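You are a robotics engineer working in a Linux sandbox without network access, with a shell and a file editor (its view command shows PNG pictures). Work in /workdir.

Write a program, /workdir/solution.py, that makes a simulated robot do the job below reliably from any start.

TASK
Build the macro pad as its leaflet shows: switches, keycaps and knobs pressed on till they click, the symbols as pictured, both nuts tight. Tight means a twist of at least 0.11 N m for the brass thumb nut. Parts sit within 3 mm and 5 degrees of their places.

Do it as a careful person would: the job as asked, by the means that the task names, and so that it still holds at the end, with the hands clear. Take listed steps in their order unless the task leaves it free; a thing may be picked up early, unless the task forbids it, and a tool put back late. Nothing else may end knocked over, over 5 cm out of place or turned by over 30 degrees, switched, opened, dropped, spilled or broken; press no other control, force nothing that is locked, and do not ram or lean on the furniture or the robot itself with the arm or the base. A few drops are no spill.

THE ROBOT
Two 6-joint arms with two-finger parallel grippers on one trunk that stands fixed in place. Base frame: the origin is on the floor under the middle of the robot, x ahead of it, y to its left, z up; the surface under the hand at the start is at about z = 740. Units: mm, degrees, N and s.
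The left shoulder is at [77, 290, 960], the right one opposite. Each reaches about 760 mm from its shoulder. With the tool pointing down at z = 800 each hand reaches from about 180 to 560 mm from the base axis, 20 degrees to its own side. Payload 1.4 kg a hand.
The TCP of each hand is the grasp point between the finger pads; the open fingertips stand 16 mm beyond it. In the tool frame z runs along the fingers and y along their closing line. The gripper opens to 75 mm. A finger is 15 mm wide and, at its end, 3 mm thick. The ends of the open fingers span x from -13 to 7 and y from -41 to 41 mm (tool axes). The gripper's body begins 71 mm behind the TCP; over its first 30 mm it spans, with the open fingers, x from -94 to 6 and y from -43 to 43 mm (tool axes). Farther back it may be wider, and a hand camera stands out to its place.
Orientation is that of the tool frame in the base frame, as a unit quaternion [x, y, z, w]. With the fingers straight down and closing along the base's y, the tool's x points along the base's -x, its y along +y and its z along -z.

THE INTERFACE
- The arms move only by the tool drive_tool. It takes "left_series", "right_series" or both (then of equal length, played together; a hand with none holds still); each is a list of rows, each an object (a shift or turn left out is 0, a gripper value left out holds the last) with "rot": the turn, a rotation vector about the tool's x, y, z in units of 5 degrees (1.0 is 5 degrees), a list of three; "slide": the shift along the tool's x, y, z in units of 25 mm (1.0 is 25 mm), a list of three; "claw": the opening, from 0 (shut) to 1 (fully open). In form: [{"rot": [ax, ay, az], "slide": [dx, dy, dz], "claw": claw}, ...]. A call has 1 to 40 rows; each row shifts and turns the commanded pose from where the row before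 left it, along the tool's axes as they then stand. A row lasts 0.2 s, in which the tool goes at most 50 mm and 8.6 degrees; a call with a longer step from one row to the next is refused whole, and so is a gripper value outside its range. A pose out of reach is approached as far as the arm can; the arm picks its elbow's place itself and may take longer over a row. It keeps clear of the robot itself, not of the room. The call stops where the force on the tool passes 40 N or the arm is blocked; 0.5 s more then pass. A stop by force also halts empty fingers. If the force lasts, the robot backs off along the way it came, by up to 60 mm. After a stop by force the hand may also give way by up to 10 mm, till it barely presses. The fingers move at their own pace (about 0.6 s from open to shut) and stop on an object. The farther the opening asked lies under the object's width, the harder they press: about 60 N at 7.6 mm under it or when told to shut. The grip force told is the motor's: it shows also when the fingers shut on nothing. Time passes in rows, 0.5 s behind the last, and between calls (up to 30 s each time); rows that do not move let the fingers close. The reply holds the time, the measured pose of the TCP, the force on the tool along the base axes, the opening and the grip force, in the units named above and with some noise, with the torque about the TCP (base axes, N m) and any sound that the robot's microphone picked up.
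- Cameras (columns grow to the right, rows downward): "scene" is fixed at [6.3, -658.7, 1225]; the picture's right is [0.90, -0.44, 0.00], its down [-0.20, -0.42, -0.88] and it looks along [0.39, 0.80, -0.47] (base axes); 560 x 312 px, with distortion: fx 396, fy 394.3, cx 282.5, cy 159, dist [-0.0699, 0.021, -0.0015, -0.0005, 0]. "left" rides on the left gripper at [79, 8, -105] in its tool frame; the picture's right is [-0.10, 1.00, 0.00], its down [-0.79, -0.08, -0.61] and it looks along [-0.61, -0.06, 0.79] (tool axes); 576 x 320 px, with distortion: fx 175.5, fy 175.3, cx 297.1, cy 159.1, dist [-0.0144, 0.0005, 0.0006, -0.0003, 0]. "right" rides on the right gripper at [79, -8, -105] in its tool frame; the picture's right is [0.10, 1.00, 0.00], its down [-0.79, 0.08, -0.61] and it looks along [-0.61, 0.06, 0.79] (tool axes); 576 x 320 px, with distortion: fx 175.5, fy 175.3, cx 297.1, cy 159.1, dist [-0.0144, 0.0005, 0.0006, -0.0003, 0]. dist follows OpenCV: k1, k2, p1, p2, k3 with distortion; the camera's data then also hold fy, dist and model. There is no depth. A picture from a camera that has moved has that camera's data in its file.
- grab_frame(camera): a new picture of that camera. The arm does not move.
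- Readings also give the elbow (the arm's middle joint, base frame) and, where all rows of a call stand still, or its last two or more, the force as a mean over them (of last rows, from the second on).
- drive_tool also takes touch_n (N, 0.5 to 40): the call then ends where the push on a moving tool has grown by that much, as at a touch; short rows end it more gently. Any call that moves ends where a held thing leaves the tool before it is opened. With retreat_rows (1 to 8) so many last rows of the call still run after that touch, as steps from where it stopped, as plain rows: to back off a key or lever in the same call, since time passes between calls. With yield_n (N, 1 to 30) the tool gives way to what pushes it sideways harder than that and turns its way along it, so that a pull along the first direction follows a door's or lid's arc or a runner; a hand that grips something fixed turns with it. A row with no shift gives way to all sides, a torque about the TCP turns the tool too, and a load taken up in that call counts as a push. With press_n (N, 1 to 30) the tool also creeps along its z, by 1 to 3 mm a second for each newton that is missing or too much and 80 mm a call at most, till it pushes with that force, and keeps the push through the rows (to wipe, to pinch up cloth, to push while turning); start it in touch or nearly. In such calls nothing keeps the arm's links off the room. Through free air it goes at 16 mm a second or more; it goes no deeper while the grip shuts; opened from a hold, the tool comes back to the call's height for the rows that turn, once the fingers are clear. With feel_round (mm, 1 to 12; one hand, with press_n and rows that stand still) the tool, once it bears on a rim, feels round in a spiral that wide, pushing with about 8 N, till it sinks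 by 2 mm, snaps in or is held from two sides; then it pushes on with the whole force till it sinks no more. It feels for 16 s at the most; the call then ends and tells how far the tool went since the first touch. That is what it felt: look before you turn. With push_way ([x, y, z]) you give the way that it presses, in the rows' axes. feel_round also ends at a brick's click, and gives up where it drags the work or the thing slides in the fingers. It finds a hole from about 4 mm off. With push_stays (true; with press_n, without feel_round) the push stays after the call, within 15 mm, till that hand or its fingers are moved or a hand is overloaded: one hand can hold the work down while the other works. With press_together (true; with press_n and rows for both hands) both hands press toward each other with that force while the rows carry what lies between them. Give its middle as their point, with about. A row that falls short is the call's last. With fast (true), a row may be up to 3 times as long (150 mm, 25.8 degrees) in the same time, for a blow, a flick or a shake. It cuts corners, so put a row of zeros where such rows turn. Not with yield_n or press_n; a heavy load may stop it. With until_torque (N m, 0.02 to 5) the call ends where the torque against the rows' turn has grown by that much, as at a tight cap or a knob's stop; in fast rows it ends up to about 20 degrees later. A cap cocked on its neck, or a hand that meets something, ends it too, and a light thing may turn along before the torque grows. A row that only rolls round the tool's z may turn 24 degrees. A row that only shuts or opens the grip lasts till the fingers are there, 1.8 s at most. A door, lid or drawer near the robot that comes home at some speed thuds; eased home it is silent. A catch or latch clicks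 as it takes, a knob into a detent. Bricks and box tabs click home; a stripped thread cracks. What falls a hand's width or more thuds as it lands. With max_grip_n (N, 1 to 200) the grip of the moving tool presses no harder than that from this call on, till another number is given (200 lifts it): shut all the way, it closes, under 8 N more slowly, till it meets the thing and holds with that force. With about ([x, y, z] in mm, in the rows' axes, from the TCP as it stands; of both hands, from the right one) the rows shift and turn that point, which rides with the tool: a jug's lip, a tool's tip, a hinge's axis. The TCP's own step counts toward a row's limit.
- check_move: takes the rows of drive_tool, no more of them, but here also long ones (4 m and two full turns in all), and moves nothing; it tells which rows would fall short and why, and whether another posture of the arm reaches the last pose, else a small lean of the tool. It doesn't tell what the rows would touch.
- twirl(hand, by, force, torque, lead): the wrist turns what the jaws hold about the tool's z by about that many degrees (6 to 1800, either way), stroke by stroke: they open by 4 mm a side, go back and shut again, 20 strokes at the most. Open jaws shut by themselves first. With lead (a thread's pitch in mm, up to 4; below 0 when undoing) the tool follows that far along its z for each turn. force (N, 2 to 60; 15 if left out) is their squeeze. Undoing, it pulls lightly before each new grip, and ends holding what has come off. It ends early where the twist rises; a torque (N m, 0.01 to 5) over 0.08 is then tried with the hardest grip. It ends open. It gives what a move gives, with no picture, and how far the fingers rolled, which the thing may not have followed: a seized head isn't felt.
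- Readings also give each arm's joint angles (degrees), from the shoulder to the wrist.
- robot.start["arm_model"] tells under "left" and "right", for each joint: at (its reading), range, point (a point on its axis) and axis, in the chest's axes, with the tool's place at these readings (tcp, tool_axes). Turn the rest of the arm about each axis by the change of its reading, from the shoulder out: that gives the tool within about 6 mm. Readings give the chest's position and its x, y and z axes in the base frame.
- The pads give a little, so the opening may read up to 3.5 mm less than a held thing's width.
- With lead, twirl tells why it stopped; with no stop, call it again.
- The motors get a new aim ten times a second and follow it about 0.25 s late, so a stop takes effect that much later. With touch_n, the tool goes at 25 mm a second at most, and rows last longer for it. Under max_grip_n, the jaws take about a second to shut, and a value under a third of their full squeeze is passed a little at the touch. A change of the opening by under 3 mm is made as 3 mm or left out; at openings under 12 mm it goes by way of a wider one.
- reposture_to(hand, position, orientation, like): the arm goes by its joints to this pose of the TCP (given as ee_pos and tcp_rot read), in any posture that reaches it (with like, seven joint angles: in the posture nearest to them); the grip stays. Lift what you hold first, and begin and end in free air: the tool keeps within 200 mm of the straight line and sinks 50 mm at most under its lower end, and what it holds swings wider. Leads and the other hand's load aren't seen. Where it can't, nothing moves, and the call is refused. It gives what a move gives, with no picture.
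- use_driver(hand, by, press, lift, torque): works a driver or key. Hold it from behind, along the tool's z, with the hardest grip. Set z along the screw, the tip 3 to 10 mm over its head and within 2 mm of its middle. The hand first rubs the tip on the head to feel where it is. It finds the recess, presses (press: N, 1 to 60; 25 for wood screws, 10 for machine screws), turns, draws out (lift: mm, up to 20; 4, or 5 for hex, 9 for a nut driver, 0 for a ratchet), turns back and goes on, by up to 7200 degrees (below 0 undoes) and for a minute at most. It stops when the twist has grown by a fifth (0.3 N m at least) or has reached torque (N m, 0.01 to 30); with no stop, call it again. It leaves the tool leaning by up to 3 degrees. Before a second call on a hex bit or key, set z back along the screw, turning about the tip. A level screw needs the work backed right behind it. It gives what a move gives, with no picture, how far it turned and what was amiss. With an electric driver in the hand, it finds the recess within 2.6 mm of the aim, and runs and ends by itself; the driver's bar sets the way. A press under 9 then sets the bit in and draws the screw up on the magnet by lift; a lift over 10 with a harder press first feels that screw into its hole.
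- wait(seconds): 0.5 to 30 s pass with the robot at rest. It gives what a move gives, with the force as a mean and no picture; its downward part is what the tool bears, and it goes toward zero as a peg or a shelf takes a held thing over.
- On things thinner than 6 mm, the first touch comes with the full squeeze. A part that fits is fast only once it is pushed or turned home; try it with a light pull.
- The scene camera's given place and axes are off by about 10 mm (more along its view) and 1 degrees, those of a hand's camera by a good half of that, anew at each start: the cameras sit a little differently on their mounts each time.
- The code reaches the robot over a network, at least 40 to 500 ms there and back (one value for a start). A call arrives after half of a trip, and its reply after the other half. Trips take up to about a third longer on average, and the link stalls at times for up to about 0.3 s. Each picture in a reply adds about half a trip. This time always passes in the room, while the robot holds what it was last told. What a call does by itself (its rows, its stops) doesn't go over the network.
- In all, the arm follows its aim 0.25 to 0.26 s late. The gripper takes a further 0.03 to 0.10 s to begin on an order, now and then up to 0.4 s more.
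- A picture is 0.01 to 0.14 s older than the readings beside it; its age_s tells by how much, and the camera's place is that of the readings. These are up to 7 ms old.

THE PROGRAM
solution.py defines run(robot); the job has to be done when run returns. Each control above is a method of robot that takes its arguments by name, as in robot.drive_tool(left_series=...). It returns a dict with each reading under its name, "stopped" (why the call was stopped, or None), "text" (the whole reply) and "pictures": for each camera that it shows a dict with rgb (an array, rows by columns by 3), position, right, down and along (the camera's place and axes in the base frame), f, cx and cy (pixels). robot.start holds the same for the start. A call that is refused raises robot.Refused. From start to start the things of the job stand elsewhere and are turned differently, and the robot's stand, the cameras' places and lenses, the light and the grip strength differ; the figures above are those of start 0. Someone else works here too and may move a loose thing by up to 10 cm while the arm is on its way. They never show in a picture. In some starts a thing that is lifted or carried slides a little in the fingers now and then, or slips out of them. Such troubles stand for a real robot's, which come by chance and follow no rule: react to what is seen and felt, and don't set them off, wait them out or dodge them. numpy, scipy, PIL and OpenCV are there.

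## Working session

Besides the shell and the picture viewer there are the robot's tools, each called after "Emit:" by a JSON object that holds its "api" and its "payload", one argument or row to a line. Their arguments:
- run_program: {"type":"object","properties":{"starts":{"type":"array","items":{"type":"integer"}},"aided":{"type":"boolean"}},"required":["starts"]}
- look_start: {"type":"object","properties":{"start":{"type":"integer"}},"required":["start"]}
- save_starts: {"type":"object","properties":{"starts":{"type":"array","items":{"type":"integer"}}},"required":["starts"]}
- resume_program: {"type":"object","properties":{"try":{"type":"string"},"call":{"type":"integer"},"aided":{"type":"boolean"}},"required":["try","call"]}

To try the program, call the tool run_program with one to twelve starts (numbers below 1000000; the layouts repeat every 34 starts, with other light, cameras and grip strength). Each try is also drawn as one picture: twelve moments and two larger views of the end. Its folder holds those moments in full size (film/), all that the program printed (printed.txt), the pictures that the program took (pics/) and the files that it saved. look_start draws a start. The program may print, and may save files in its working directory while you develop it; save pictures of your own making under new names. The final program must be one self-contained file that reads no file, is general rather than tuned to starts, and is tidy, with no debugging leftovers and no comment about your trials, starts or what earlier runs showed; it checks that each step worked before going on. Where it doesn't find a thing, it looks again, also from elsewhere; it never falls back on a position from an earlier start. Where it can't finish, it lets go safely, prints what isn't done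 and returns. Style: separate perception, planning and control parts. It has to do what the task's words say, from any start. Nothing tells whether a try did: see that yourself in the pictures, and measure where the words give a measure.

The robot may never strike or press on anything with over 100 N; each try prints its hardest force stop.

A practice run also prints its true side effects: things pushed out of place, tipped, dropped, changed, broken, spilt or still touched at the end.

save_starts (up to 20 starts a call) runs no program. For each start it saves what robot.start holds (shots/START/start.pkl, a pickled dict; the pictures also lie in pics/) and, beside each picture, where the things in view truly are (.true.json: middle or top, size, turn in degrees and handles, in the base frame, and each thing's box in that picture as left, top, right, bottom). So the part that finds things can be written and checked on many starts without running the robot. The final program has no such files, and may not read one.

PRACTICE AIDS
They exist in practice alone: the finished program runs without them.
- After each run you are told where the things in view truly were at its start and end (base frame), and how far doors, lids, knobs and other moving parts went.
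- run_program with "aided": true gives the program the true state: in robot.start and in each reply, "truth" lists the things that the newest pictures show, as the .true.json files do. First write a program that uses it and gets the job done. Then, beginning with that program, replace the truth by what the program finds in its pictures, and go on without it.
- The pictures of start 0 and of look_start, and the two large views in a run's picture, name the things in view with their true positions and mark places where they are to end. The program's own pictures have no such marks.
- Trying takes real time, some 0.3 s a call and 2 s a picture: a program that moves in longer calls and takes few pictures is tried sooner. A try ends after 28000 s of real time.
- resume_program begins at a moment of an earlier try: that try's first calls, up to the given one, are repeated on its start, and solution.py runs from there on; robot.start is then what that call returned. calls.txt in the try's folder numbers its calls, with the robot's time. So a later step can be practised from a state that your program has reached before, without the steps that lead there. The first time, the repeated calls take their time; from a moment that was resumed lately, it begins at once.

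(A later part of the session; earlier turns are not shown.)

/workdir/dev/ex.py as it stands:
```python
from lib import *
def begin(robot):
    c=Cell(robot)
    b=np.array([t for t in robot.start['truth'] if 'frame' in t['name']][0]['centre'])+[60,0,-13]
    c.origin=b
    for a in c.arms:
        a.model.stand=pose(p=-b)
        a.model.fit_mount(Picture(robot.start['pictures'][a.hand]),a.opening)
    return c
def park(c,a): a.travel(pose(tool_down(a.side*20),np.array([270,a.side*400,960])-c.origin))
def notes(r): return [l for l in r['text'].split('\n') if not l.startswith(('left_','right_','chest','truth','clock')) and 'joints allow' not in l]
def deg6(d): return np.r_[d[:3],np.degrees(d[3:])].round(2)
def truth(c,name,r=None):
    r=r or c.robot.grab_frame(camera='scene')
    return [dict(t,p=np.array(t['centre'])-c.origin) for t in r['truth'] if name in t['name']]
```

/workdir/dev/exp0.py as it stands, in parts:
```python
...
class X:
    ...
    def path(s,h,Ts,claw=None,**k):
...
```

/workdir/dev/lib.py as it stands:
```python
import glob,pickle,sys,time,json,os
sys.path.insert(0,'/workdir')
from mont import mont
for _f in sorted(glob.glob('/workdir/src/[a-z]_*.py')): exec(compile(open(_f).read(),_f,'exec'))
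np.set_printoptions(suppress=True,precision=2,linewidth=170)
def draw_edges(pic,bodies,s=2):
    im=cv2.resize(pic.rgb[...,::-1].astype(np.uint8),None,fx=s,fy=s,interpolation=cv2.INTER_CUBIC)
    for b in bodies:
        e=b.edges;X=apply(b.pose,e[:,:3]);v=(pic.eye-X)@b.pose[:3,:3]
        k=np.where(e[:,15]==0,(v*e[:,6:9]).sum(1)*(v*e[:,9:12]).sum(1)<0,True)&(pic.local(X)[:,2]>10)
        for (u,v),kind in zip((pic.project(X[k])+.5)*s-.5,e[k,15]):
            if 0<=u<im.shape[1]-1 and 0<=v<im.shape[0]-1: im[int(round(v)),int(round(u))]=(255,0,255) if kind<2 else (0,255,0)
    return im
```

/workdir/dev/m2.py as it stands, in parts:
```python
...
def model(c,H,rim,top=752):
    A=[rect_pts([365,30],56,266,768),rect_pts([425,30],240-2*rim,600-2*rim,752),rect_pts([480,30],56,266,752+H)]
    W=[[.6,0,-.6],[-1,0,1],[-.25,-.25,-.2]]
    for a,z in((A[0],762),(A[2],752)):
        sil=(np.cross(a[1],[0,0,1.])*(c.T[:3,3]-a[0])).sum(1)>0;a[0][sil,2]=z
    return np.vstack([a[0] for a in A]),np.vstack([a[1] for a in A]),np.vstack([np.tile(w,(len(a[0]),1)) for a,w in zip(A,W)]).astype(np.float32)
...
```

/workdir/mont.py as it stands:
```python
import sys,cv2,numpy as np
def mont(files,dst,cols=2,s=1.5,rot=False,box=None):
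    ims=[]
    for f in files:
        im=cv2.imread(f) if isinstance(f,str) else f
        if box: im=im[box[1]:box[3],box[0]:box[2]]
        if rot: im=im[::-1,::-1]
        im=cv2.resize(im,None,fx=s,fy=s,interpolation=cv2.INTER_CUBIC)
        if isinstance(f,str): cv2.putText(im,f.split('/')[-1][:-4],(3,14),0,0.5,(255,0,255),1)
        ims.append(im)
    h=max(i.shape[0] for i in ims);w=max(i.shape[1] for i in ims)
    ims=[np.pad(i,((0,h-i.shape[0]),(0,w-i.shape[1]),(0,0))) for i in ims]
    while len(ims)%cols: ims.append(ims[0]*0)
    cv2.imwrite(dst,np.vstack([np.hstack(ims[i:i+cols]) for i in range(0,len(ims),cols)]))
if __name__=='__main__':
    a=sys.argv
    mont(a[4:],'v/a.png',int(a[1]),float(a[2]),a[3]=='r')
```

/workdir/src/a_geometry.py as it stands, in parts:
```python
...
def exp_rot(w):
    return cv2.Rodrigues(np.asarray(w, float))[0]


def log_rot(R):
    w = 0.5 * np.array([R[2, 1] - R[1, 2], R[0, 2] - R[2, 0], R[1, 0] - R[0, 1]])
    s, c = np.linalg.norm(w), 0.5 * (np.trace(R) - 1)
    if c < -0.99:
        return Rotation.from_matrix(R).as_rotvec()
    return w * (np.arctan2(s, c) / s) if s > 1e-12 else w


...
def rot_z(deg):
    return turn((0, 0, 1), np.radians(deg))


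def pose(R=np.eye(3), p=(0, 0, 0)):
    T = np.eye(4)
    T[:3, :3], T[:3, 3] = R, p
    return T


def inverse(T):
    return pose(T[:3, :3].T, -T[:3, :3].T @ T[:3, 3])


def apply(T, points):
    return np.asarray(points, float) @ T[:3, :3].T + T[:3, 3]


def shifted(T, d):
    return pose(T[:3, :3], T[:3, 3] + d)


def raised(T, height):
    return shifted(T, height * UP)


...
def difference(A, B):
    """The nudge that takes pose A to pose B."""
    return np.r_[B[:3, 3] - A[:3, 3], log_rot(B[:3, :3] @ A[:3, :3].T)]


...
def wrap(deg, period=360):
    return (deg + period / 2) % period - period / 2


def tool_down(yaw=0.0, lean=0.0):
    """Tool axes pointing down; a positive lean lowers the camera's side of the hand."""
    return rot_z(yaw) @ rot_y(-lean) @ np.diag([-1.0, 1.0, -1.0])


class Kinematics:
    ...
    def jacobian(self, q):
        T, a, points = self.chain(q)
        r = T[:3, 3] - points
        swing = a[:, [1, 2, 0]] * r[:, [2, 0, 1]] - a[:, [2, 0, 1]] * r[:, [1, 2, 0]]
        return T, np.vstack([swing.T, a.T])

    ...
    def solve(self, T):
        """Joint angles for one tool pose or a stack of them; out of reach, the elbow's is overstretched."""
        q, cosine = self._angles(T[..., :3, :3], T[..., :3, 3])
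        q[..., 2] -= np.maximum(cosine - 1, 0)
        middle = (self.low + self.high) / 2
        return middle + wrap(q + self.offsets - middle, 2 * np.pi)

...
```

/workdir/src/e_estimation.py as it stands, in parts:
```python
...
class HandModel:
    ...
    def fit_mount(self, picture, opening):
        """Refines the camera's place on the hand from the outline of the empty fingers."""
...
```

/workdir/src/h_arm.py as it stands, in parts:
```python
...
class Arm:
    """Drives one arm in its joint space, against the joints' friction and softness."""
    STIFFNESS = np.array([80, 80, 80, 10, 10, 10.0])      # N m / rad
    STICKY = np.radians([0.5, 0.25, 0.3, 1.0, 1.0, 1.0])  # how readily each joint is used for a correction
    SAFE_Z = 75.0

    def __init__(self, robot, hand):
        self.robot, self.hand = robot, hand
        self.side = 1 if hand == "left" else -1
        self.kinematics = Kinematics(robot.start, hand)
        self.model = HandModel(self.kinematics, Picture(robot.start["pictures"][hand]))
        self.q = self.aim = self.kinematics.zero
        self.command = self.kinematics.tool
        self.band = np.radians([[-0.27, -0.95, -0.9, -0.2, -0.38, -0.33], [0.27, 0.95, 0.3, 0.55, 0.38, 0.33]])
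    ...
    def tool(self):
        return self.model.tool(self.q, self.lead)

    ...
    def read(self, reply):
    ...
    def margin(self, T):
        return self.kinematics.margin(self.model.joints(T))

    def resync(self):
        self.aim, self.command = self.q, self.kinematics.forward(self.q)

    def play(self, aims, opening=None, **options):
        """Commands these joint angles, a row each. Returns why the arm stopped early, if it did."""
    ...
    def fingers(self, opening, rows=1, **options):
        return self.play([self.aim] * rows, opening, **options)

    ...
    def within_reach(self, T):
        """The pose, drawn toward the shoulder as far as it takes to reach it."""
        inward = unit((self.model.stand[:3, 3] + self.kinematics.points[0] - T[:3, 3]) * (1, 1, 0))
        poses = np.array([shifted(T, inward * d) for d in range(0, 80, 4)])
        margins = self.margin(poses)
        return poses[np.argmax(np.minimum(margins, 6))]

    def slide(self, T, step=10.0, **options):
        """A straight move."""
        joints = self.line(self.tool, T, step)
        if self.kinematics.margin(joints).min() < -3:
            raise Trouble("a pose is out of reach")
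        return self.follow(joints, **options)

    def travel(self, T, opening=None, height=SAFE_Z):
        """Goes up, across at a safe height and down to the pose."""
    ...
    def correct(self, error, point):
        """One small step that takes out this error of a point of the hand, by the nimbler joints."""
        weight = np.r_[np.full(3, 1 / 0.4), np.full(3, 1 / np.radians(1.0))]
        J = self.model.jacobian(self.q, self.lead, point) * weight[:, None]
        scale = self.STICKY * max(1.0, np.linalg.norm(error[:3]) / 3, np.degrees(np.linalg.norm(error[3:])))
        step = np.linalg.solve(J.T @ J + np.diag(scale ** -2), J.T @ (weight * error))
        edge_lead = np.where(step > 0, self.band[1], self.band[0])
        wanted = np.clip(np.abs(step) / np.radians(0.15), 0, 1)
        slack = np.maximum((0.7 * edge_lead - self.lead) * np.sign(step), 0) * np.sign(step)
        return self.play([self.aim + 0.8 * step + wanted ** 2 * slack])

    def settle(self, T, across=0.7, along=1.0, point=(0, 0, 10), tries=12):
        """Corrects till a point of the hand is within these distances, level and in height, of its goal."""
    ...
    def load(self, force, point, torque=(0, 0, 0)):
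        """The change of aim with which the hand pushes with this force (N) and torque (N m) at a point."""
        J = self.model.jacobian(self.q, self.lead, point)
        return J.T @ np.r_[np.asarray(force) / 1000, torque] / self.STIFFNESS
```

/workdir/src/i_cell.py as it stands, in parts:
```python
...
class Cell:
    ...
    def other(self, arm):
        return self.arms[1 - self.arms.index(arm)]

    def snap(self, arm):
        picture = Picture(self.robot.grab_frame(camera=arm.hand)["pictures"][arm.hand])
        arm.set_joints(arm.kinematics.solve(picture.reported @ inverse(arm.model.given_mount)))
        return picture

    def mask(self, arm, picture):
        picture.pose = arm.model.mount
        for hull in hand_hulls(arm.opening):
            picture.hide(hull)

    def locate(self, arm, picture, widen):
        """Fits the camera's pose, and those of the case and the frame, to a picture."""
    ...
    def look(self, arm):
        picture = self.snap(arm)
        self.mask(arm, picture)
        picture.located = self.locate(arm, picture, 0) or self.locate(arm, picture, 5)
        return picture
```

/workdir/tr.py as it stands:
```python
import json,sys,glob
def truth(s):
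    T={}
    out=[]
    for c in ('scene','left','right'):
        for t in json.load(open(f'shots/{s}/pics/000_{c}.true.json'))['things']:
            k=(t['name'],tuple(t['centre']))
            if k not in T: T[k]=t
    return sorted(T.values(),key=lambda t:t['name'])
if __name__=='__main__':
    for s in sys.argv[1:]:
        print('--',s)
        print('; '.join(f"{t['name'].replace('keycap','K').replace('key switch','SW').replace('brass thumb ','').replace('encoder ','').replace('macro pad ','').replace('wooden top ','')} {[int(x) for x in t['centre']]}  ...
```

Emit:
{"api": "run_program", "payload": {
  "starts": [0,3],
  "aided": true
}}

```text
start 0: the program ran to its end; ended at 186 s after 196 calls; force stops 0; side effects: none; picture: runs/013_start0/film.png
truly, at the start (base frame, mm): wooden top frame middle [365.0, 30.0, 765.0], turned -90.0 degrees; key switch middle [409.0, 356.0, 748.0], turned 29.0 degrees; key switch middle [577.0, -19.0, 748.0], turned -131.0 degrees; key switch middle [542.0, 119.0, 760.0], turned -9.0 degrees; key switch middle [537.0, 192.0, 760.0], turned -103.0 degrees; key switch middle [522.0, 368.0, 748.0], turned 133.0 degrees; brass thumb nut middle [575.0, 39.0, 747.0], turned 72.0 degrees; brass thumb nut middle [441.0, 193.0, 759.0], turned 86.0 degrees; white keycap middle [528.0, -151.0, 758.0], turned 97.0 degrees; green keycap middle [287.0, 131.0, 746.0], turned -126.0 degrees; red keycap middle [413.0, -262.0, 758.0], turned -76.0 degrees; blue keycap middle [319.0, -263.0, 758.0], turned 172.0 degrees; yellow keycap middle [415.0, -212.0, 758.0], turned 95.0 degrees; encoder knob middle [292.0, -8.0, 748.0], turned 4.0 degrees; encoder knob middle [474.0, -260.0, 760.0], turned -106.0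 degrees; macro pad board middle [425.0, 30.0, 751.0], turned -90.0 degrees
truly, at the end (base frame, mm): wooden top frame middle [365.0, 30.0, 765.0], turned -90.0 degrees; key switch middle [409.0, 356.0, 748.0], turned 29.0 degrees; key switch middle [577.0, -19.0, 748.0], turned -131.0 degrees; key switch middle [542.0, 119.0, 760.0], turned -9.0 degrees; key switch middle [537.0, 192.0, 760.0], turned -103.0 degrees; key switch middle [522.0, 368.0, 748.0], turned 133.0 degrees; brass thumb nut middle [575.0, 39.0, 747.0], turned 72.0 degrees; brass thumb nut middle [441.0, 193.0, 759.0], turned 86.0 degrees; white keycap middle [528.0, -151.0, 758.0], turned 97.0 degrees; green keycap middle [287.0, 131.0, 746.0], turned -126.0 degrees; red keycap middle [330.0, -225.0, 758.0], turned -83.0 degrees; blue keycap middle [319.0, -263.0, 758.0], turned 172.0 degrees; yellow keycap middle [415.0, -212.0, 758.0], turned 95.0 degrees; encoder knob middle [292.0, -8.0, 748.0], turned 4.0 degrees; encoder knob middle [474.0, -260.0, 760.0], turned -106.0 degrees; macro pad board middle [425.0, 30.0, 751.0], turned -90.0 degrees
2, 1.0], [0.3, 0.4, 0.1]] seen [ 0.07  0.41  0.18 -0.11 -0.18 -0.22]
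hover [ 0.15 -1.42  0.83  0.28  0.07 -0.36] step [-0.59 -0.38 -0.29  0.25 -0.13 -0.19] 0.69
   [[0.9, -0.4, -3.8], [0.3, -0.6, -0.2]] seen [ 0.42 -1.27 -0.68  0.09 -0.24 -0.07]
   [[0.4, -1.3, -0.7], [0.4, -1.0, 0.5], [0.2, 0.2, 0.2]] seen [ 0.43 -0.26  0.39  0.22 -0.12  0.05]
hover [-3.9   0.28  0.23 -0.14  0.27  0.4 ] step [-0.32 -0.86 -0.39 -0.3  -0.08  0.06] 0.87
   [[-0.8, 0.2, -3.0], [0.8, -0.9, -1.5], [-0.3, -0.3, 0.5]] seen [-0.36 -0.36  0.43 -0.05  0.15 -0.22]
hover [ 0.13 -1.87 -2.07  0.   -0.02 -0.16] step [ 0.27 -0.13  0.28  0.27 -0.17 -0.14] 0.8
   [[0.4, 0.3, -4.5], [0.0, 1.0, -0.8], [0.2, 1.1, -0.3], [0.2, 0.6, -0.1]] seen [ 0.03  0.6  -0.23  0.1  -0.17  0.01]
hover [-1.55  1.26 -0.53  0.25  0.12  0.34] step [-0.09 -1.15  0.16  0.04 -0.03 -0.11] 0.91
   [[0.3, 0.6, -2.6], [1.0, 0.6, 0.2], [1.3, 0.6, 0.4], [-1.3, -0.6, -0.1], [0.8, -1.0, 0.4], [0.7, -0.6, 0.9], [0.6, 1.2, 0.4], [1.4, -0.6, 0.4], [0.4, 1.3, 0.7], [-0.4, 0.7, 0.5], [-0.4, -1.3, 0.2], [0.2, 1.2, 0.6]] seen [ 0.94  0.13  0.4  -0.03  0.02 -0.05]
   [[0.9, 0.1, 0.4], [0.9, -0.1, 0.5], [-1.2, -1.2, -0.6], [0.3, 0.0, -0.2]] seen [ 0.29  0.2  -0.14  0.05 -0.01 -0.03]
hover [ 0.01  1.2  -0.22  0.2  -0.    0.25] step [ 0.85 -0.68 -0.09 -0.09  0.17 -0.  ] 0.71
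   [[0.4, 1.0, -3.6], [0.4, -0.0, -0.5]] seen [ 0.15  1.27 -0.37  0.12 -0.07  0.08]
   [[0.1, 1.3, -0.4], [0.8, 1.6, 0.9], [-0.5, 0.7, 0.8], [0.0, 0.0, 0.7]] seen [ 0.13  0.16  1.15 -0.04 -0.08 -0.17]
   [[0.1, 0.2, 1.1], [-0.0, -1.5, -0.5], [1.6, -0.9, 0.0], [-1.0, 1.1, -0.5], [-0.4, 0.3, -0.4]] seen [ 0.11 -0.09 -0.29  0.05 -0.17  0.  ]
hover [-0.62 -2.51 -0.65 -0.25  0.38 -0.49] step [-0.62 -0.12 -0.42 -0.12 -0.14  0.05] 0.85
   [[0.6, -0.6, -6.1], [0.7, 0.5, -0.5], [1.8, 0.0, 1.4], [0.4, 0.3, 1.1], [-2.2, -1.5, 0.5], [-0.9, 0.2, 1.1], [1.7, 2.0, 1.6], [2.1, 0.0, 1.4], [-2.0, 0.6, 0.9], [0.7, -0.2, 0.8], [0.3, 0.4, 1.1], [0.5, -0.2, 0.7]] seen [ 0.    0.64  0.91  0.06 -0.14 -0.04]
hover [ 0.62 -2.17 -1.12 -0.1  -0.22 -0.19] step [ 0.13  0.48 -0.69  0.12 -0.04 -0.12] 0.77
   [[0.4, 0.7, -2.7], [0.2, 0.7, -0.1]] seen [ 0.64  0.2  -0.42 -0.03 -0.26 -0.25]
[[-0.27 -0.95 -0.9  -0.31 -0.38 -0.33]
 [ 0.27  0.78  0.35  0.55  0.38  0.33]]
[[24.8  -3.2  -2.04 -0.22 -0.27  0.3 ]
 [-5.43  4.7   7.79 -0.33 -0.27 -0.9 ]
 [-0.01  0.    0.01  4.95 -0.15 -0.33]
 [-0.01  0.01 -0.   -0.47 -0.2   0.05]
 [-0.45 -0.13 -0.05 -4.53 -4.08 -3.84]
 [ 0.   -0.   -0.    0.14 -0.09 -0.09]]

start 3: the program ran to its end; ended at 221 s after 238 calls; force stops 0; side effects: none; picture: runs/013_start3/film.png
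truly, at the start (base frame, mm): wooden top frame middle [415.0, 30.0, 765.0], turned -90.0 degrees; key switch middle [367.0, 190.0, 760.0], turned -59.0 degrees; key switch middle [319.0, 165.0, 748.0], turned 88.0 degrees; key switch middle [616.0, 208.0, 747.0], turned -78.0 degrees; key switch middle [385.0, 348.0, 748.0], turned 159.0 degrees; key switch middle [366.0, 49.0, 760.0], turned 173.0 degrees; brass thumb nut middle [628.0, 24.0, 747.0], turned -111.0 degrees; brass thumb nut middle [336.0, 0.0, 747.0], turned 164.0 degrees; white keycap middle [583.0, -91.0, 758.0], turned 48.0 degrees; green keycap middle [306.0, -96.0, 746.0], turned -90.0 degrees; red keycap middle [324.0, -281.0, 746.0], turned 7.0 degrees; blue keycap middle [589.0, -264.0, 758.0], turned 142.0 degrees; yellow keycap middle [531.0, -266.0, 758.0], turned -42.0 degrees; encoder knob middle [621.0, -17.0, 748.0], turned 13.0 degrees; encoder knob middle [356.0, -192.0, 760.0], turned -95.0 degrees; macro pad board middle [475.0, 30.0, 751.0], turned -90.0 degrees
truly, at the end (base frame, mm): wooden top frame middle [415.0, 30.0, 765.0], turned -90.0 degrees; key switch middle [367.0, 190.0, 760.0], turned -59.0 degrees; key switch middle [319.0, 165.0, 748.0], turned 88.0 degrees; key switch middle [616.0, 208.0, 747.0], turned -78.0 degrees; key switch middle [385.0, 348.0, 748.0], turned 159.0 degrees; key switch middle [366.0, 49.0, 760.0], turned 173.0 degrees; brass thumb nut middle [628.0, 24.0, 747.0], turned -111.0 degrees; brass thumb nut middle [336.0, 0.0, 747.0], turned 164.0 degrees; white keycap middle [583.0, -91.0, 758.0], turned 48.0 degrees; green keycap middle [306.0, -96.0, 746.0], turned -90.0 degrees; red keycap middle [324.0, -281.0, 746.0], turned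 7.0 degrees; blue keycap middle [589.0, -264.0, 758.0], turned 142.0 degrees; yellow keycap middle [531.0, -266.0, 758.0], turned -42.0 degrees; encoder knob middle [621.0, -17.0, 748.0], turned 13.0 degrees; encoder knob middle [356.0, -192.0, 760.0], turned -95.0 degrees; macro pad board middle [475.0, 30.0, 751.0], turned -90.0 degrees
04]
hover [-0.03 -1.49  0.31  0.39  0.09  0.03] step [-0.19 -0.33 -0.29  0.09 -0.01 -0.06] 0.85
   [[0.1, -0.8, -4.0], [-0.1, -0.8, -1.7], [1.5, -0.7, 3.0], [-0.4, -0.1, 0.4]] seen [-0.06 -0.75  0.17  0.2  -0.39 -0.13]
   [[-0.1, -0.8, 0.2], [-0.6, -0.8, -0.1], [1.0, -0.1, 0.2], [0.1, 0.8, 0.3], [-0.1, 1.2, 0.1], [-0.9, 0.6, -0.7], [-0.9, -1.4, -0.5], [-0.2, -2.1, -0.6], [-0.6, 0.6, -0.5], [0.6, -0.1, 0.1]] seen [ 0.96  0.29  0.03 -0.01 -0.65 -0.12]
   [[1.0, 0.3, 0.0], [0.4, 0.4, 0.3]] seen [ 0.48  0.49 -0.06  0.07 -0.52 -0.08]
hover [-1.03 -3.63 -2.79 -0.06  0.22 -0.01] step [ 1.14 -0.83  0.16 -0.16  0.18  0.02] 0.71
   [[-0.0, -0.7, -3.2], [1.2, 1.3, 1.3], [-0.6, 0.8, 1.1], [0.1, -0.2, 0.8]] seen [ 0.64 -0.24  0.88  0.21 -0.05 -0.13]
hover [-1.96 -5.21 -0.62 -0.43  0.73 -0.24] step [-0.39  0.44 -0.66 -0.05 -0.19  0.01] 0.84
   [[1.2, -4.3, -5.1], [0.0, -1.0, -0.9], [0.7, 0.2, 1.1], [1.3, 0.7, 2.0], [-0.5, -0.3, 1.8], [-1.0, -0.1, 1.2], [0.0, 1.4, -0.0], [-0.6, 0.9, -1.2], [-1.1, -1.1, -0.4], [1.3, 0.4, -0.4], [0.7, 0.3, -0.3], [0.8, 0.3, -0.5]] seen [ 0.45  1.37 -0.87  0.17 -0.48  0.08]
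   [[0.4, 1.4, -0.9], [-0.6, 1.1, -1.1], [-1.1, 0.3, -2.2], [-1.2, -1.4, -1.6], [2.1, 0.3, 1.9], [0.3, 0.1, -0.0]] seen [ 0.73  0.19  0.14  0.21 -0.32 -0.09]
   [[0.7, 0.2, 0.1], [-1.4, -1.5, 0.4], [0.5, -0.6, 0.5], [0.4, -0.6, 0.3], [0.3, 0.1, 0.4]] seen [ 0.66  0.07 -0.2   0.19 -0.32 -0.11]
hover [-0.06 -2.51  0.13 -0.29 -0.15 -0.1 ] step [ 0.39 -0.09 -0.42  0.16  0.1  -0.07] 0.78
   [[1.1, -1.1, -3.1], [0.7, -1.6, -0.4], [0.2, 0.2, -0.4]] seen [ 0.44  0.44 -0.73  0.22 -0.42 -0.06]
hover [-0.98 -1.94 -1.82  0.15  0.32  0.01] step [ 0.34  0.04 -0.67  0.14  0.2  -0.16] 0.71
   [[0.3, -1.4, -4.3], [1.6, 0.2, 1.9], [-0.7, -1.7, 1.9], [0.7, -1.0, 1.8], [-1.4, -1.5, -3.2], [1.2, -0.4, -0.4], [-0.1, -0.4, 1.1], [3.3, 2.9, 5.9], [-0.3, -1.3, 1.3], [-0.3, -0.7, 1.1], [-0.9, 1.3, 0.8], [0.4, -1.0, 0.9]] seen [ 0.01 -0.39  0.81 -0.01 -0.61 -0.06]
hover [ 0.81 -0.73  0.81  0.13 -0.36 -0.25] step [-0.71 -1.   -0.11 -0.09 -0.09  0.21] 0.71
   [[0.7, -2.1, -4.1], [1.2, 0.0, -1.4], [2.1, 0.8, 2.2], [0.3, -0.3, 1.6], [-0.6, 0.3, 0.7]] seen [-0.26 -0.52  0.34  0.03  0.06 -0.04]
[[-0.27 -0.95 -0.9  -0.43 -0.38 -0.33]
 [ 0.27  0.85  0.48  0.55  0.38  0.33]]
[[17.4   4.85 -1.37 -0.03 -0.42  0.26]
 [ 1.   -3.72  5.13 -0.66 -0.5  -0.61]
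 [-0.    0.01  0.01  2.51  1.77 -1.06]
 [-0.    0.   -0.01 -0.33 -0.01 -0.04]
 [-0.57 -0.1  -0.04 -2.58 -9.68 -3.33]
 [ 0.   -0.    0.   -0.16  0.01 -0.07]]
```

```bash
cd /workdir && python3 tr.py 22 15 && sed -i 's/slack = np.maximum((0.7 \* edge_lead/slack = np.maximum((0.5 * edge_lead/' src/h_arm.py && cat >> dev/ex.py <<'EOF'
def calibrate(c,a):
    for i in range(3):
        a.travel(pose(tool_down(-a.side*30*i,20),[-60,a.side*(100+30*i),150-30*i]))
        p=c.snap(a);a.model.fit_mount(p,a.opening);c.mask(a,p);c.locate(a,p,0)
def ground(p): return 0 if abs(p[0])<120 and abs(p[1])<300 else -12
def align(c,a,T,across=.7,along=.8,n=3,**k):
    for i in range(n):
        a.settle(T,across,along,**k);p=c.look(a)
        if a.settle(T,across*1.2,along*1.2,tries=0,**k): break
    return p
def at(R,tip): return pose(R,np.array(tip,float)-R@[1.5,0,16])
def best_yaw(a,p,yaw,period,lean=0):
    c=[(min(a.margin(raised(at(tool_down(y,lean),p),30)),30)-abs(wrap(y+a.side*30))*.05,y) for y in yaw+np.arange(0,360,period)]
    return max(c)[1]
def save(p,name): cv2.imwrite(name+'.png',p.rgb[...,::-1].astype(np.uint8));pickle.dump((p.rgb.astype(np.uint8),p.K,p.dist,p.pose,p.hidden),open(name+'.pk','wb'))
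EOF
cat > solution.py <<'EOF'
import sys; sys.path.insert(0,'/workdir/dev')
from ex import *
def run(robot):
    c=begin(robot);L,R=c.arms
    T0=robot.start['truth']
    for a,names in ((L,('switch','nut')),(R,('keycap','knob'))):
        park(c,c.other(a));calibrate(c,a)
        for name in names:
            t=min(truth(c,name,robot.start),key=lambda t:np.linalg.norm(t['p'][:2]-[-50,a.side*220]))
            a.travel(at(tool_down(0),t['p']+[0,0,60]));p=c.snap(a)
            t=min(truth(c,t['name'],robot.grab_frame(camera=a.hand)),key=lambda u:np.linalg.norm(u['p']-t['p']))
            print(t);g=ground(t['p']);Rm=tool_down(best_yaw(a,t['p'],t['yaw'],90))
            a.travel(at(Rm,[*t['p'][:2],g+35]),opening=32);save(align(c,a,at(Rm,[*t['p'][:2],g+30]),2,3,1),name+'_hover')
            for h in (16,14,12,10,8,6.5,5,3.5,2):
                T=at(Rm,[*t['p'][:2],g+h]);a.slide(raised(T,2),4);align(c,a,T,1,.5,2)
                a.fingers(0,2,max_grip_n=8);o=a.opening;p=c.look(a);z=apply(a.tool,[1.5,0,16])[2]-g;save(p,f'{name}_{h}')
                a.fingers(0,2,max_grip_n=25);print(name,'tip',round(z,1),'open',o,a.opening,a.grip,notes(a.reply))
                a.fingers(32,2)
            print(truth(c,t['name'],robot.grab_frame(camera=a.hand)))
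            a.slide(raised(a.tool,40))
EOF
```

```text
-- 22
blue K [660, -238, 746] y-36; nut [267, 238, 747] y161; nut [341, 316, 759] y-147; knob [293, 66, 748] y105; knob [294, -224, 748] y104; green K [592, 38, 746] y49; SW [588, 254, 748] y-147; SW [306, 208, 760] y151; SW [437, 236, 764] y134; SW [397, 230, 760] y-113; SW [446, 378, 748] y-138; board [425, 30, 751] y-90; red K [267, -276, 746] y30; white K [612, -206, 746] y-179; frame [365, 30, 765] y-90; yellow K [305, -324, 746] y60
-- 15
blue K [624, -170, 746] y-89; nut [349, 439, 747] y-158; nut [356, 397, 747] y-143; knob [236, -94, 748] y-166; knob [389, -162, 760] y-45; green K [535, -32, 746] y80; SW [320, 399, 748] y142; SW [404, 344, 760] y123; SW [530, 238, 748] y-75; SW [491, 66, 760] y129; SW [367, 113, 760] y142; board [375, 80, 751] y-90; red K [270, -171, 758] y-40; white K [546, 113, 746] y25; frame [315, 80, 765] y-90; yellow K [492, -132, 758] y-117
```

Emit:
{"api": "run_program", "payload": {
  "starts": [22],
  "aided": true
}}

```text
start 22: the program ran to its end; ended at 509 s after 570 calls; force stops 1, the hardest at 41 N; side effects: none; picture: runs/014_start22/film.png
truly, at the start (base frame, mm): wooden top frame middle [365.0, 30.0, 765.0], turned -90.0 degrees; key switch middle [588.0, 254.0, 748.0], turned -147.0 degrees; key switch middle [306.0, 208.0, 760.0], turned 151.0 degrees; key switch middle [437.0, 236.0, 764.0], turned 134.0 degrees; key switch middle [397.0, 230.0, 760.0], turned -113.0 degrees; key switch middle [446.0, 378.0, 748.0], turned -138.0 degrees; brass thumb nut middle [267.0, 238.0, 747.0], turned 161.0 degrees; brass thumb nut middle [341.0, 316.0, 759.0], turned -147.0 degrees; white keycap middle [612.0, -206.0, 746.0],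 turned -179.0 degrees; green keycap middle [592.0, 38.0, 746.0], turned 49.0 degrees; red keycap middle [267.0, -276.0, 746.0], turned 30.0 degrees; blue keycap middle [660.0, -238.0, 746.0], turned -36.0 degrees; yellow keycap middle [305.0, -324.0, 746.0], turned 60.0 degrees; encoder knob middle [293.0, 66.0, 748.0], turned 105.0 degrees; encoder knob middle [294.0, -224.0, 748.0], turned 104.0 degrees; macro pad board middle [425.0, 30.0, 751.0], turned -90.0 degrees
truly, at the end (base frame, mm): wooden top frame middle [366.0, 30.0, 765.0], turned -90.0 degrees; key switch middle [588.0, 254.0, 748.0], turned -147.0 degrees; key switch middle [306.0, 208.0, 760.0], turned 151.0 degrees; key switch middle [437.0, 236.0, 764.0], turned 134.0 degrees; key switch middle [397.0, 232.0, 760.0], turned -114.0 degrees; key switch middle [446.0, 378.0, 748.0], turned -138.0 degrees; brass thumb nut middle [267.0, 238.0, 747.0], turned 161.0 degrees; brass thumb nut middle [341.0, 317.0, 759.0], turned -170.0 degrees; white keycap middle [612.0, -206.0, 746.0], turned -179.0 degrees; green keycap middle [592.0, 38.0, 746.0], turned 49.0 degrees; red keycap middle [266.0, -276.0, 746.0], turned 30.0 degrees; blue keycap middle [660.0, -238.0, 746.0], turned -36.0 degrees; yellow keycap middle [305.0, -324.0, 746.0], turned 60.0 degrees; encoder knob middle [293.0, 66.0, 748.0], turned 105.0 degrees; encoder knob middle [290.0, -226.0, 748.0], turned 95.0 degrees; macro pad board middle [426.0, 30.0, 751.0], turned -90.0 degrees
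en 16.2 15.8 24.4 []
nut tip 8.6 open 16.3 15.8 24.0 []
nut tip 7.7 open 16.2 15.8 23.7 []
nut tip 6.3 open 16.2 15.8 24.1 []
nut tip 4.2 open 16.3 16.2 23.9 []
nut tip 2.2 open 16.3 16.0 23.9 []
nut tip 1.1 open 16.3 16.2 24.1 []
[{'name': 'brass thumb nut', 'centre': [267.0, 238.0, 747.0], 'size': [18.0, 18.0, 14.0], 'yaw': 161.0, 'tilt': 0, 'foot_top_z': [740.0, 754.0], 'p': array([-158.,  208.,   -5.])}, {'name': 'brass thumb nut', 'centre': [341.0, 317.0, 759.0], 'size': [18.0, 18.0, 14.0], 'yaw': -170.0, 'tilt': 0, 'foot_top_z': [752.0, 766.0], 'p': array([-84., 287.,   7.])}]
{'name': 'red keycap', 'centre': [267.0, -276.0, 746.0], 'size': [18.0, 18.0, 12.0], 'yaw': 30.0, 'tilt': 0, 'foot_top_z': [740.0, 752.0], 'p': array([-158., -306.,   -6.])}
keycap tip 15.8 open 0.0 0.0 16.8 []
keycap tip 14.6 open 0.0 0.0 29.6 []
keycap tip 12.8 open 0.0 0.0 29.6 []
keycap tip 9.5 open 14.6 0.0 38.9 ['stopped in row 2 (right hand): the held thing left the tool; the commanded pose is now the measured one']
keycap tip 8.6 open 15.2 0.0 26.0 ['stopped in row 2 (right hand): the held thing left the tool; the commanded pose is now the measured one']
keycap tip 6.0 open 16.3 16.2 24.1 []
keycap tip 5.0 open 16.6 16.3 24.5 []
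keycap tip 3.5 open 17.3 16.6 22.5 []
keycap tip 1.8 open 17.9 17.4 24.2 []
[{'name': 'red keycap', 'centre': [266.0, -276.0, 746.0], 'size': [18.0, 18.0, 12.0], 'yaw': 30.0, 'tilt': 0, 'foot_top_z': [740.0, 752.0], 'p': array([-159., -306.,   -6.])}]
{'name': 'encoder knob', 'centre': [294.0, -224.0, 748.0], 'size': [22.0, 22.0, 17.0], 'yaw': 104.0, 'tilt': 0, 'foot_top_z': [740.0, 757.0], 'p': array([-131., -254.,   -4.])}
knob tip 16.1 open 21.0 20.6 23.8 []
knob tip 14.0 open 21.0 20.6 24.0 []
knob tip 12.0 open 21.0 20.6 24.2 []
knob tip 11.3 open 21.1 20.6 21.9 []
knob tip 10.6 open 21.1 20.6 22.1 []
knob tip 5.5 open 21.3 21.0 23.5 ['stops so far: 1, the hardest at 41 N']
knob tip 4.3 open 21.1 21.0 24.9 ['stops so far: 1, the hardest at 41 N']
knob tip 4.3 open 21.3 21.0 23.7 ['stops so far: 2, the hardest at 41 N']
knob tip -0.4 open 21.4 21.1 24.1 ['stops so far: 2, the hardest at 41 N']
[{'name': 'encoder knob', 'centre': [293.0, 66.0, 748.0], 'size': [22.0, 22.0, 17.0], 'yaw': 105.0, 'tilt': 0, 'foot_top_z': [740.0, 757.0], 'p': array([-132.,   36.,   -4.])}, {'name': 'encoder knob', 'centre': [290.0, -227.0, 748.0], 'size': [22.0, 22.0, 17.0], 'yaw': 92.0, 'tilt': 0, 'foot_top_z': [740.0, 757.0], 'p': array([-135., -257.,   -4.])}]
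```

```bash
cd /workdir && cut -c1-330 $(ls -d runs/* | tail -1)/printed.txt
```

```text
{'name': 'key switch', 'centre': [397.0, 230.0, 760.0], 'size': [16.0, 16.0, 16.0], 'yaw': -113.0, 'tilt': 0, 'foot_top_z': [752.0, 768.0], 'p': array([-28., 200.,   8.])}
switch tip 16.8 open 0.0 0.0 39.7 []
switch tip 14.8 open 3.0 2.9 24.0 []
switch tip 11.1 open 11.8 2.6 50.9 ['stopped in row 2 (left hand): the held thing left the tool; the commanded pose is now the measured one']
switch tip 8.3 open 13.3 13.0 24.2 []
switch tip 6.3 open 15.2 14.6 22.9 []
switch tip 7.0 open 13.3 13.0 24.0 []
switch tip 4.1 open 15.2 14.6 22.6 []
switch tip 2.2 open 15.0 14.7 23.9 []
switch tip 2.0 open 15.2 14.7 22.8 []
[{'name': 'key switch', 'centre': [588.0, 254.0, 748.0], 'size': [16.0, 16.0, 16.0], 'yaw': -147.0, 'tilt': 0, 'foot_top_z': [740.0, 756.0], 'p': array([163., 224.,  -4.])}, {'name': 'key switch', 'centre': [306.0, 208.0, 760.0], 'size': [16.0, 16.0, 16.0], 'yaw': 151.0, 'tilt': 0, 'foot_top_z': [752.0, 768.0], 'p': array([-119.
{'name': 'brass thumb nut', 'centre': [341.0, 316.0, 759.0], 'size': [18.0, 18.0, 14.0], 'yaw': -147.0, 'tilt': 0, 'foot_top_z': [752.0, 766.0], 'p': array([-84., 286.,   7.])}
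nut tip 15.8 open 0.0 0.0 39.6 []
nut tip 15.9 open 0.0 0.0 9.1 []
nut tip 12.2 open 16.2 15.8 24.4 []
nut tip 8.6 open 16.3 15.8 24.0 []
nut tip 7.7 open 16.2 15.8 23.7 []
nut tip 6.3 open 16.2 15.8 24.1 []
nut tip 4.2 open 16.3 16.2 23.9 []
nut tip 2.2 open 16.3 16.0 23.9 []
nut tip 1.1 open 16.3 16.2 24.1 []
[{'name': 'brass thumb nut', 'centre': [267.0, 238.0, 747.0], 'size': [18.0, 18.0, 14.0], 'yaw': 161.0, 'tilt': 0, 'foot_top_z': [740.0, 754.0], 'p': array([-158.,  208.,   -5.])}, {'name': 'brass thumb nut', 'centre': [341.0, 317.0, 759.0], 'size': [18.0, 18.0, 14.0], 'yaw': -170.0, 'tilt': 0, 'foot_top_z': [752.0, 766.0], 'p':
{'name': 'red keycap', 'centre': [267.0, -276.0, 746.0], 'size': [18.0, 18.0, 12.0], 'yaw': 30.0, 'tilt': 0, 'foot_top_z': [740.0, 752.0], 'p': array([-158., -306.,   -6.])}
keycap tip 15.8 open 0.0 0.0 16.8 []
keycap tip 14.6 open 0.0 0.0 29.6 []
keycap tip 12.8 open 0.0 0.0 29.6 []
keycap tip 9.5 open 14.6 0.0 38.9 ['stopped in row 2 (right hand): the held thing left the tool; the commanded pose is now the measured one']
keycap tip 8.6 open 15.2 0.0 26.0 ['stopped in row 2 (right hand): the held thing left the tool; the commanded pose is now the measured one']
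keycap tip 6.0 open 16.3 16.2 24.1 []
keycap tip 5.0 open 16.6 16.3 24.5 []
keycap tip 3.5 open 17.3 16.6 22.5 []
keycap tip 1.8 open 17.9 17.4 24.2 []
[{'name': 'red keycap', 'centre': [266.0, -276.0, 746.0], 'size': [18.0, 18.0, 12.0], 'yaw': 30.0, 'tilt': 0, 'foot_top_z': [740.0, 752.0], 'p': array([-159., -306.,   -6.])}]
{'name': 'encoder knob', 'centre': [294.0, -224.0, 748.0], 'size': [22.0, 22.0, 17.0], 'yaw': 104.0, 'tilt': 0, 'foot_top_z': [740.0, 757.0], 'p': array([-131., -254.,   -4.])}
knob tip 16.1 open 21.0 20.6 23.8 []
knob tip 14.0 open 21.0 20.6 24.0 []
knob tip 12.0 open 21.0 20.6 24.2 []
knob tip 11.3 open 21.1 20.6 21.9 []
knob tip 10.6 open 21.1 20.6 22.1 []
knob tip 5.5 open 21.3 21.0 23.5 ['stops so far: 1, the hardest at 41 N']
knob tip 4.3 open 21.1 21.0 24.9 ['stops so far: 1, the hardest at 41 N']
knob tip 4.3 open 21.3 21.0 23.7 ['stops so far: 2, the hardest at 41 N']
knob tip -0.4 open 21.4 21.1 24.1 ['stops so far: 2, the hardest at 41 N']
[{'name': 'encoder knob', 'centre': [293.0, 66.0, 748.0], 'size': [22.0, 22.0, 17.0], 'yaw': 105.0, 'tilt': 0, 'foot_top_z': [740.0, 757.0], 'p': array([-132.,   36.,   -4.])}, {'name': 'encoder knob', 'centre': [290.0, -227.0, 748.0], 'size': [22.0, 22.0, 17.0], 'yaw': 92.0, 'tilt': 0, 'foot_top_z': [740.0, 757.0], 'p': array([
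```

```bash
cd /workdir/dev && python3 - <<'EOF'
from lib import *
d='../runs/014_start22/'
ims=[]
for n in('switch','nut','keycap','knob'):
    for s in('hover','16','6.5','2'):
        im=cv2.imread(d+f'{n}_{s}.png');y=100 if s=='hover' else 125
        ims.append(im[y-45:y+45,235:355])
mont(ims,'/workdir/v/a.png',4,3.4,True)
EOF
```

```text
(no output)
```

View /workdir/v/a.png

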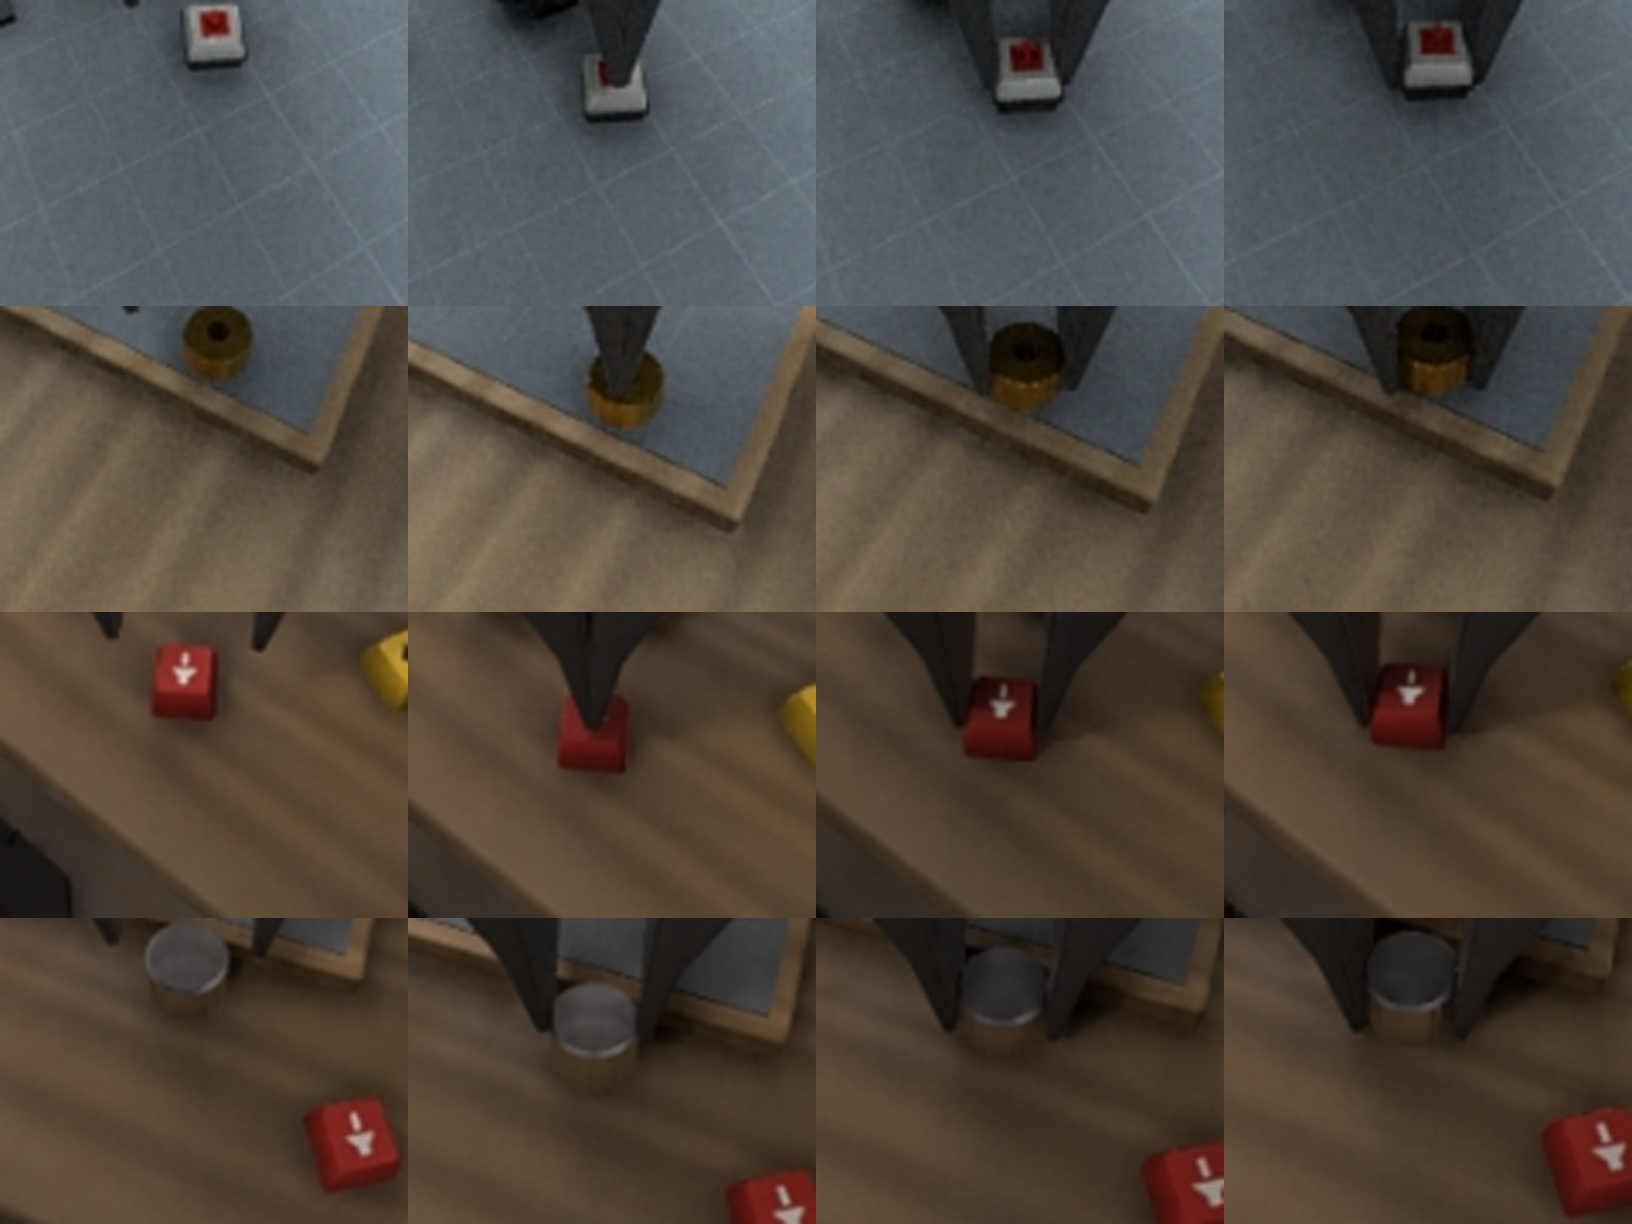

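```bash
cd /workdir && python3 - <<'EOF'
s=open('src/h_arm.py').read()
s=s.replace('''        return self.play([self.aim + 0.8 * step + wanted ** 2 * slack])''','''        lead = self.lead + 0.8 * step + wanted ** 2 * slack
        return self.play([self.q + np.clip(lead, *(self.band + self.MOST_LEAD))])''')
s=s.replace('''    SAFE_Z = 75.0
''','''    MOST_LEAD = np.radians([[-1], [1]]) * [1.0, 1.5, 1.5, 2.0, 2.0, 4.0]
    SAFE_Z = 75.0
''')
open('src/h_arm.py','w').write(s)
EOF
cat >> dev/ex.py <<'EOF'
class Counter:
    def __init__(s,robot,n=0): s.r=robot;s.n=n;s.start=robot.start;s.Refused=robot.Refused
    def __getattr__(s,k):
        def f(**a): s.n+=1;return getattr(s.r,k)(**a)
        return f
def checkpoint(c,name,extra=None):
    import copyreg
    r=c.robot
    for o in [c]+c.arms: o.robot=None
    pickle.dump((r.n,c,extra),open(name+'.ck','wb'));print('checkpoint',name,r.n)
    for o in [c]+c.arms: o.robot=r
def restore(robot,path):
    n,c,extra=pickle.load(open(path,'rb'));r=Counter(robot,n)
    for o in [c]+c.arms: o.robot=r
    return c,extra
def find(c,a,t):
    return min(truth(c,t['name'],c.robot.grab_frame(camera=a.hand)),key=lambda u:np.linalg.norm(u['p']-t['p']))
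def pick(c,a,t,h,force,yaw=None,lean=0,opening=30):
    R0=tool_down(best_yaw(a,t['p'],0,30,lean),lean)
    a.travel(a.within_reach(at(R0,t['p']+[0,0,60])));t=find(c,a,t)
    g=t['foot_top_z'][0]-752;yaw=best_yaw(a,t['p'],t['yaw'],90,lean) if yaw is None else yaw
    T=at(tool_down(yaw,lean),[*t['p'][:2],g+h])
    a.travel(raised(T,22),opening=opening,height=50);align(c,a,raised(T,22),1.5,3,1)
    a.slide(raised(T,3),4);align(c,a,T,.9,.7,2)
    a.fingers(0,2,max_grip_n=force);c.look(a)
    P=pose(rot_z(yaw),[*t['p'][:2],g]);H=inverse(a.tool)@P;H[1,3]=0
    H[:3,:3]=exp_rot(log_rot(H[:3,:3]@(inverse(T)@P)[:3,:3].T)*[0,1,0])@(inverse(T)@P)[:3,:3]
    o=a.opening;a.slide(raised(a.tool,25),8);print('picked',t['name'],t['p'],'hold',H[:3,3],o,a.opening,notes(a.reply))
    return H
def rep(c,a,H,G,tag,look=False):
    if look: p=c.look(a)
    print('   ',tag,deg6(difference(G,a.tool@H)),'F',a.force,'op',a.opening,notes(a.reply))
    if look: return p
EOF
cat > solution.py <<'EOF'
import sys; sys.path.insert(0,'/workdir/dev')
from ex import *
def run(robot):
    robot=Counter(robot);c=begin(robot);a,R=c.arms
    park(c,R);calibrate(c,a)
    S=sorted(truth(c,'switch',robot.start),key=lambda t:t['p'][0])
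    for i,(t,off) in enumerate(zip(S,(0,1.2,2.5,0))):
        H=pick(c,a,t,5.7,15)
        G=c.case.pose@pose(rot_z(-90),(0,SOCKETS_Y[i],-5));T=shifted(G@inverse(H),[off,0,0])
        a.travel(raised(T,15));align(c,a,raised(T,15),1,2,1)
        a.slide(raised(T,9),3);save(align(c,a,raised(T,7),.5,1,3),f's{i}_above');rep(c,a,H,G,'above')
        checkpoint(c,f's{i}',(H,G))
        q0=a.aim
        if i==2:
            a.play([a.aim]*10,press_n=20,feel_round=4,push_way=list(-a.tool[2,:3]));print(a.reply['text'][-500:]);a.resync();rep(c,a,H,G,'felt',1)
        else:
            for F in (1,2,3,4,6,8,11,14,18,22,26)[:5 if i==3 else 99]:
                J=a.model.jacobian(a.q,a.lead,G[:3,3]);down=np.linalg.solve(J,[0,0,-min(F*2,6),0,0,0])
                a.play([q0+down+a.load([0,0,-F],G[:3,3])]);rep(c,a,H,G,F,F in(4,8,26))
            a.play([q0+down+a.load([0,0,-2],G[:3,3])]*2);rep(c,a,H,G,'eased')
        a.fingers(20,2);save(c.look(a),f's{i}_in');a.resync();a.slide(raised(a.tool,35),5);save(c.look(a),f's{i}_after')
        print(find(c,a,dict(t,p=G[:3,3])))
EOF
```

```text
(no output)
```

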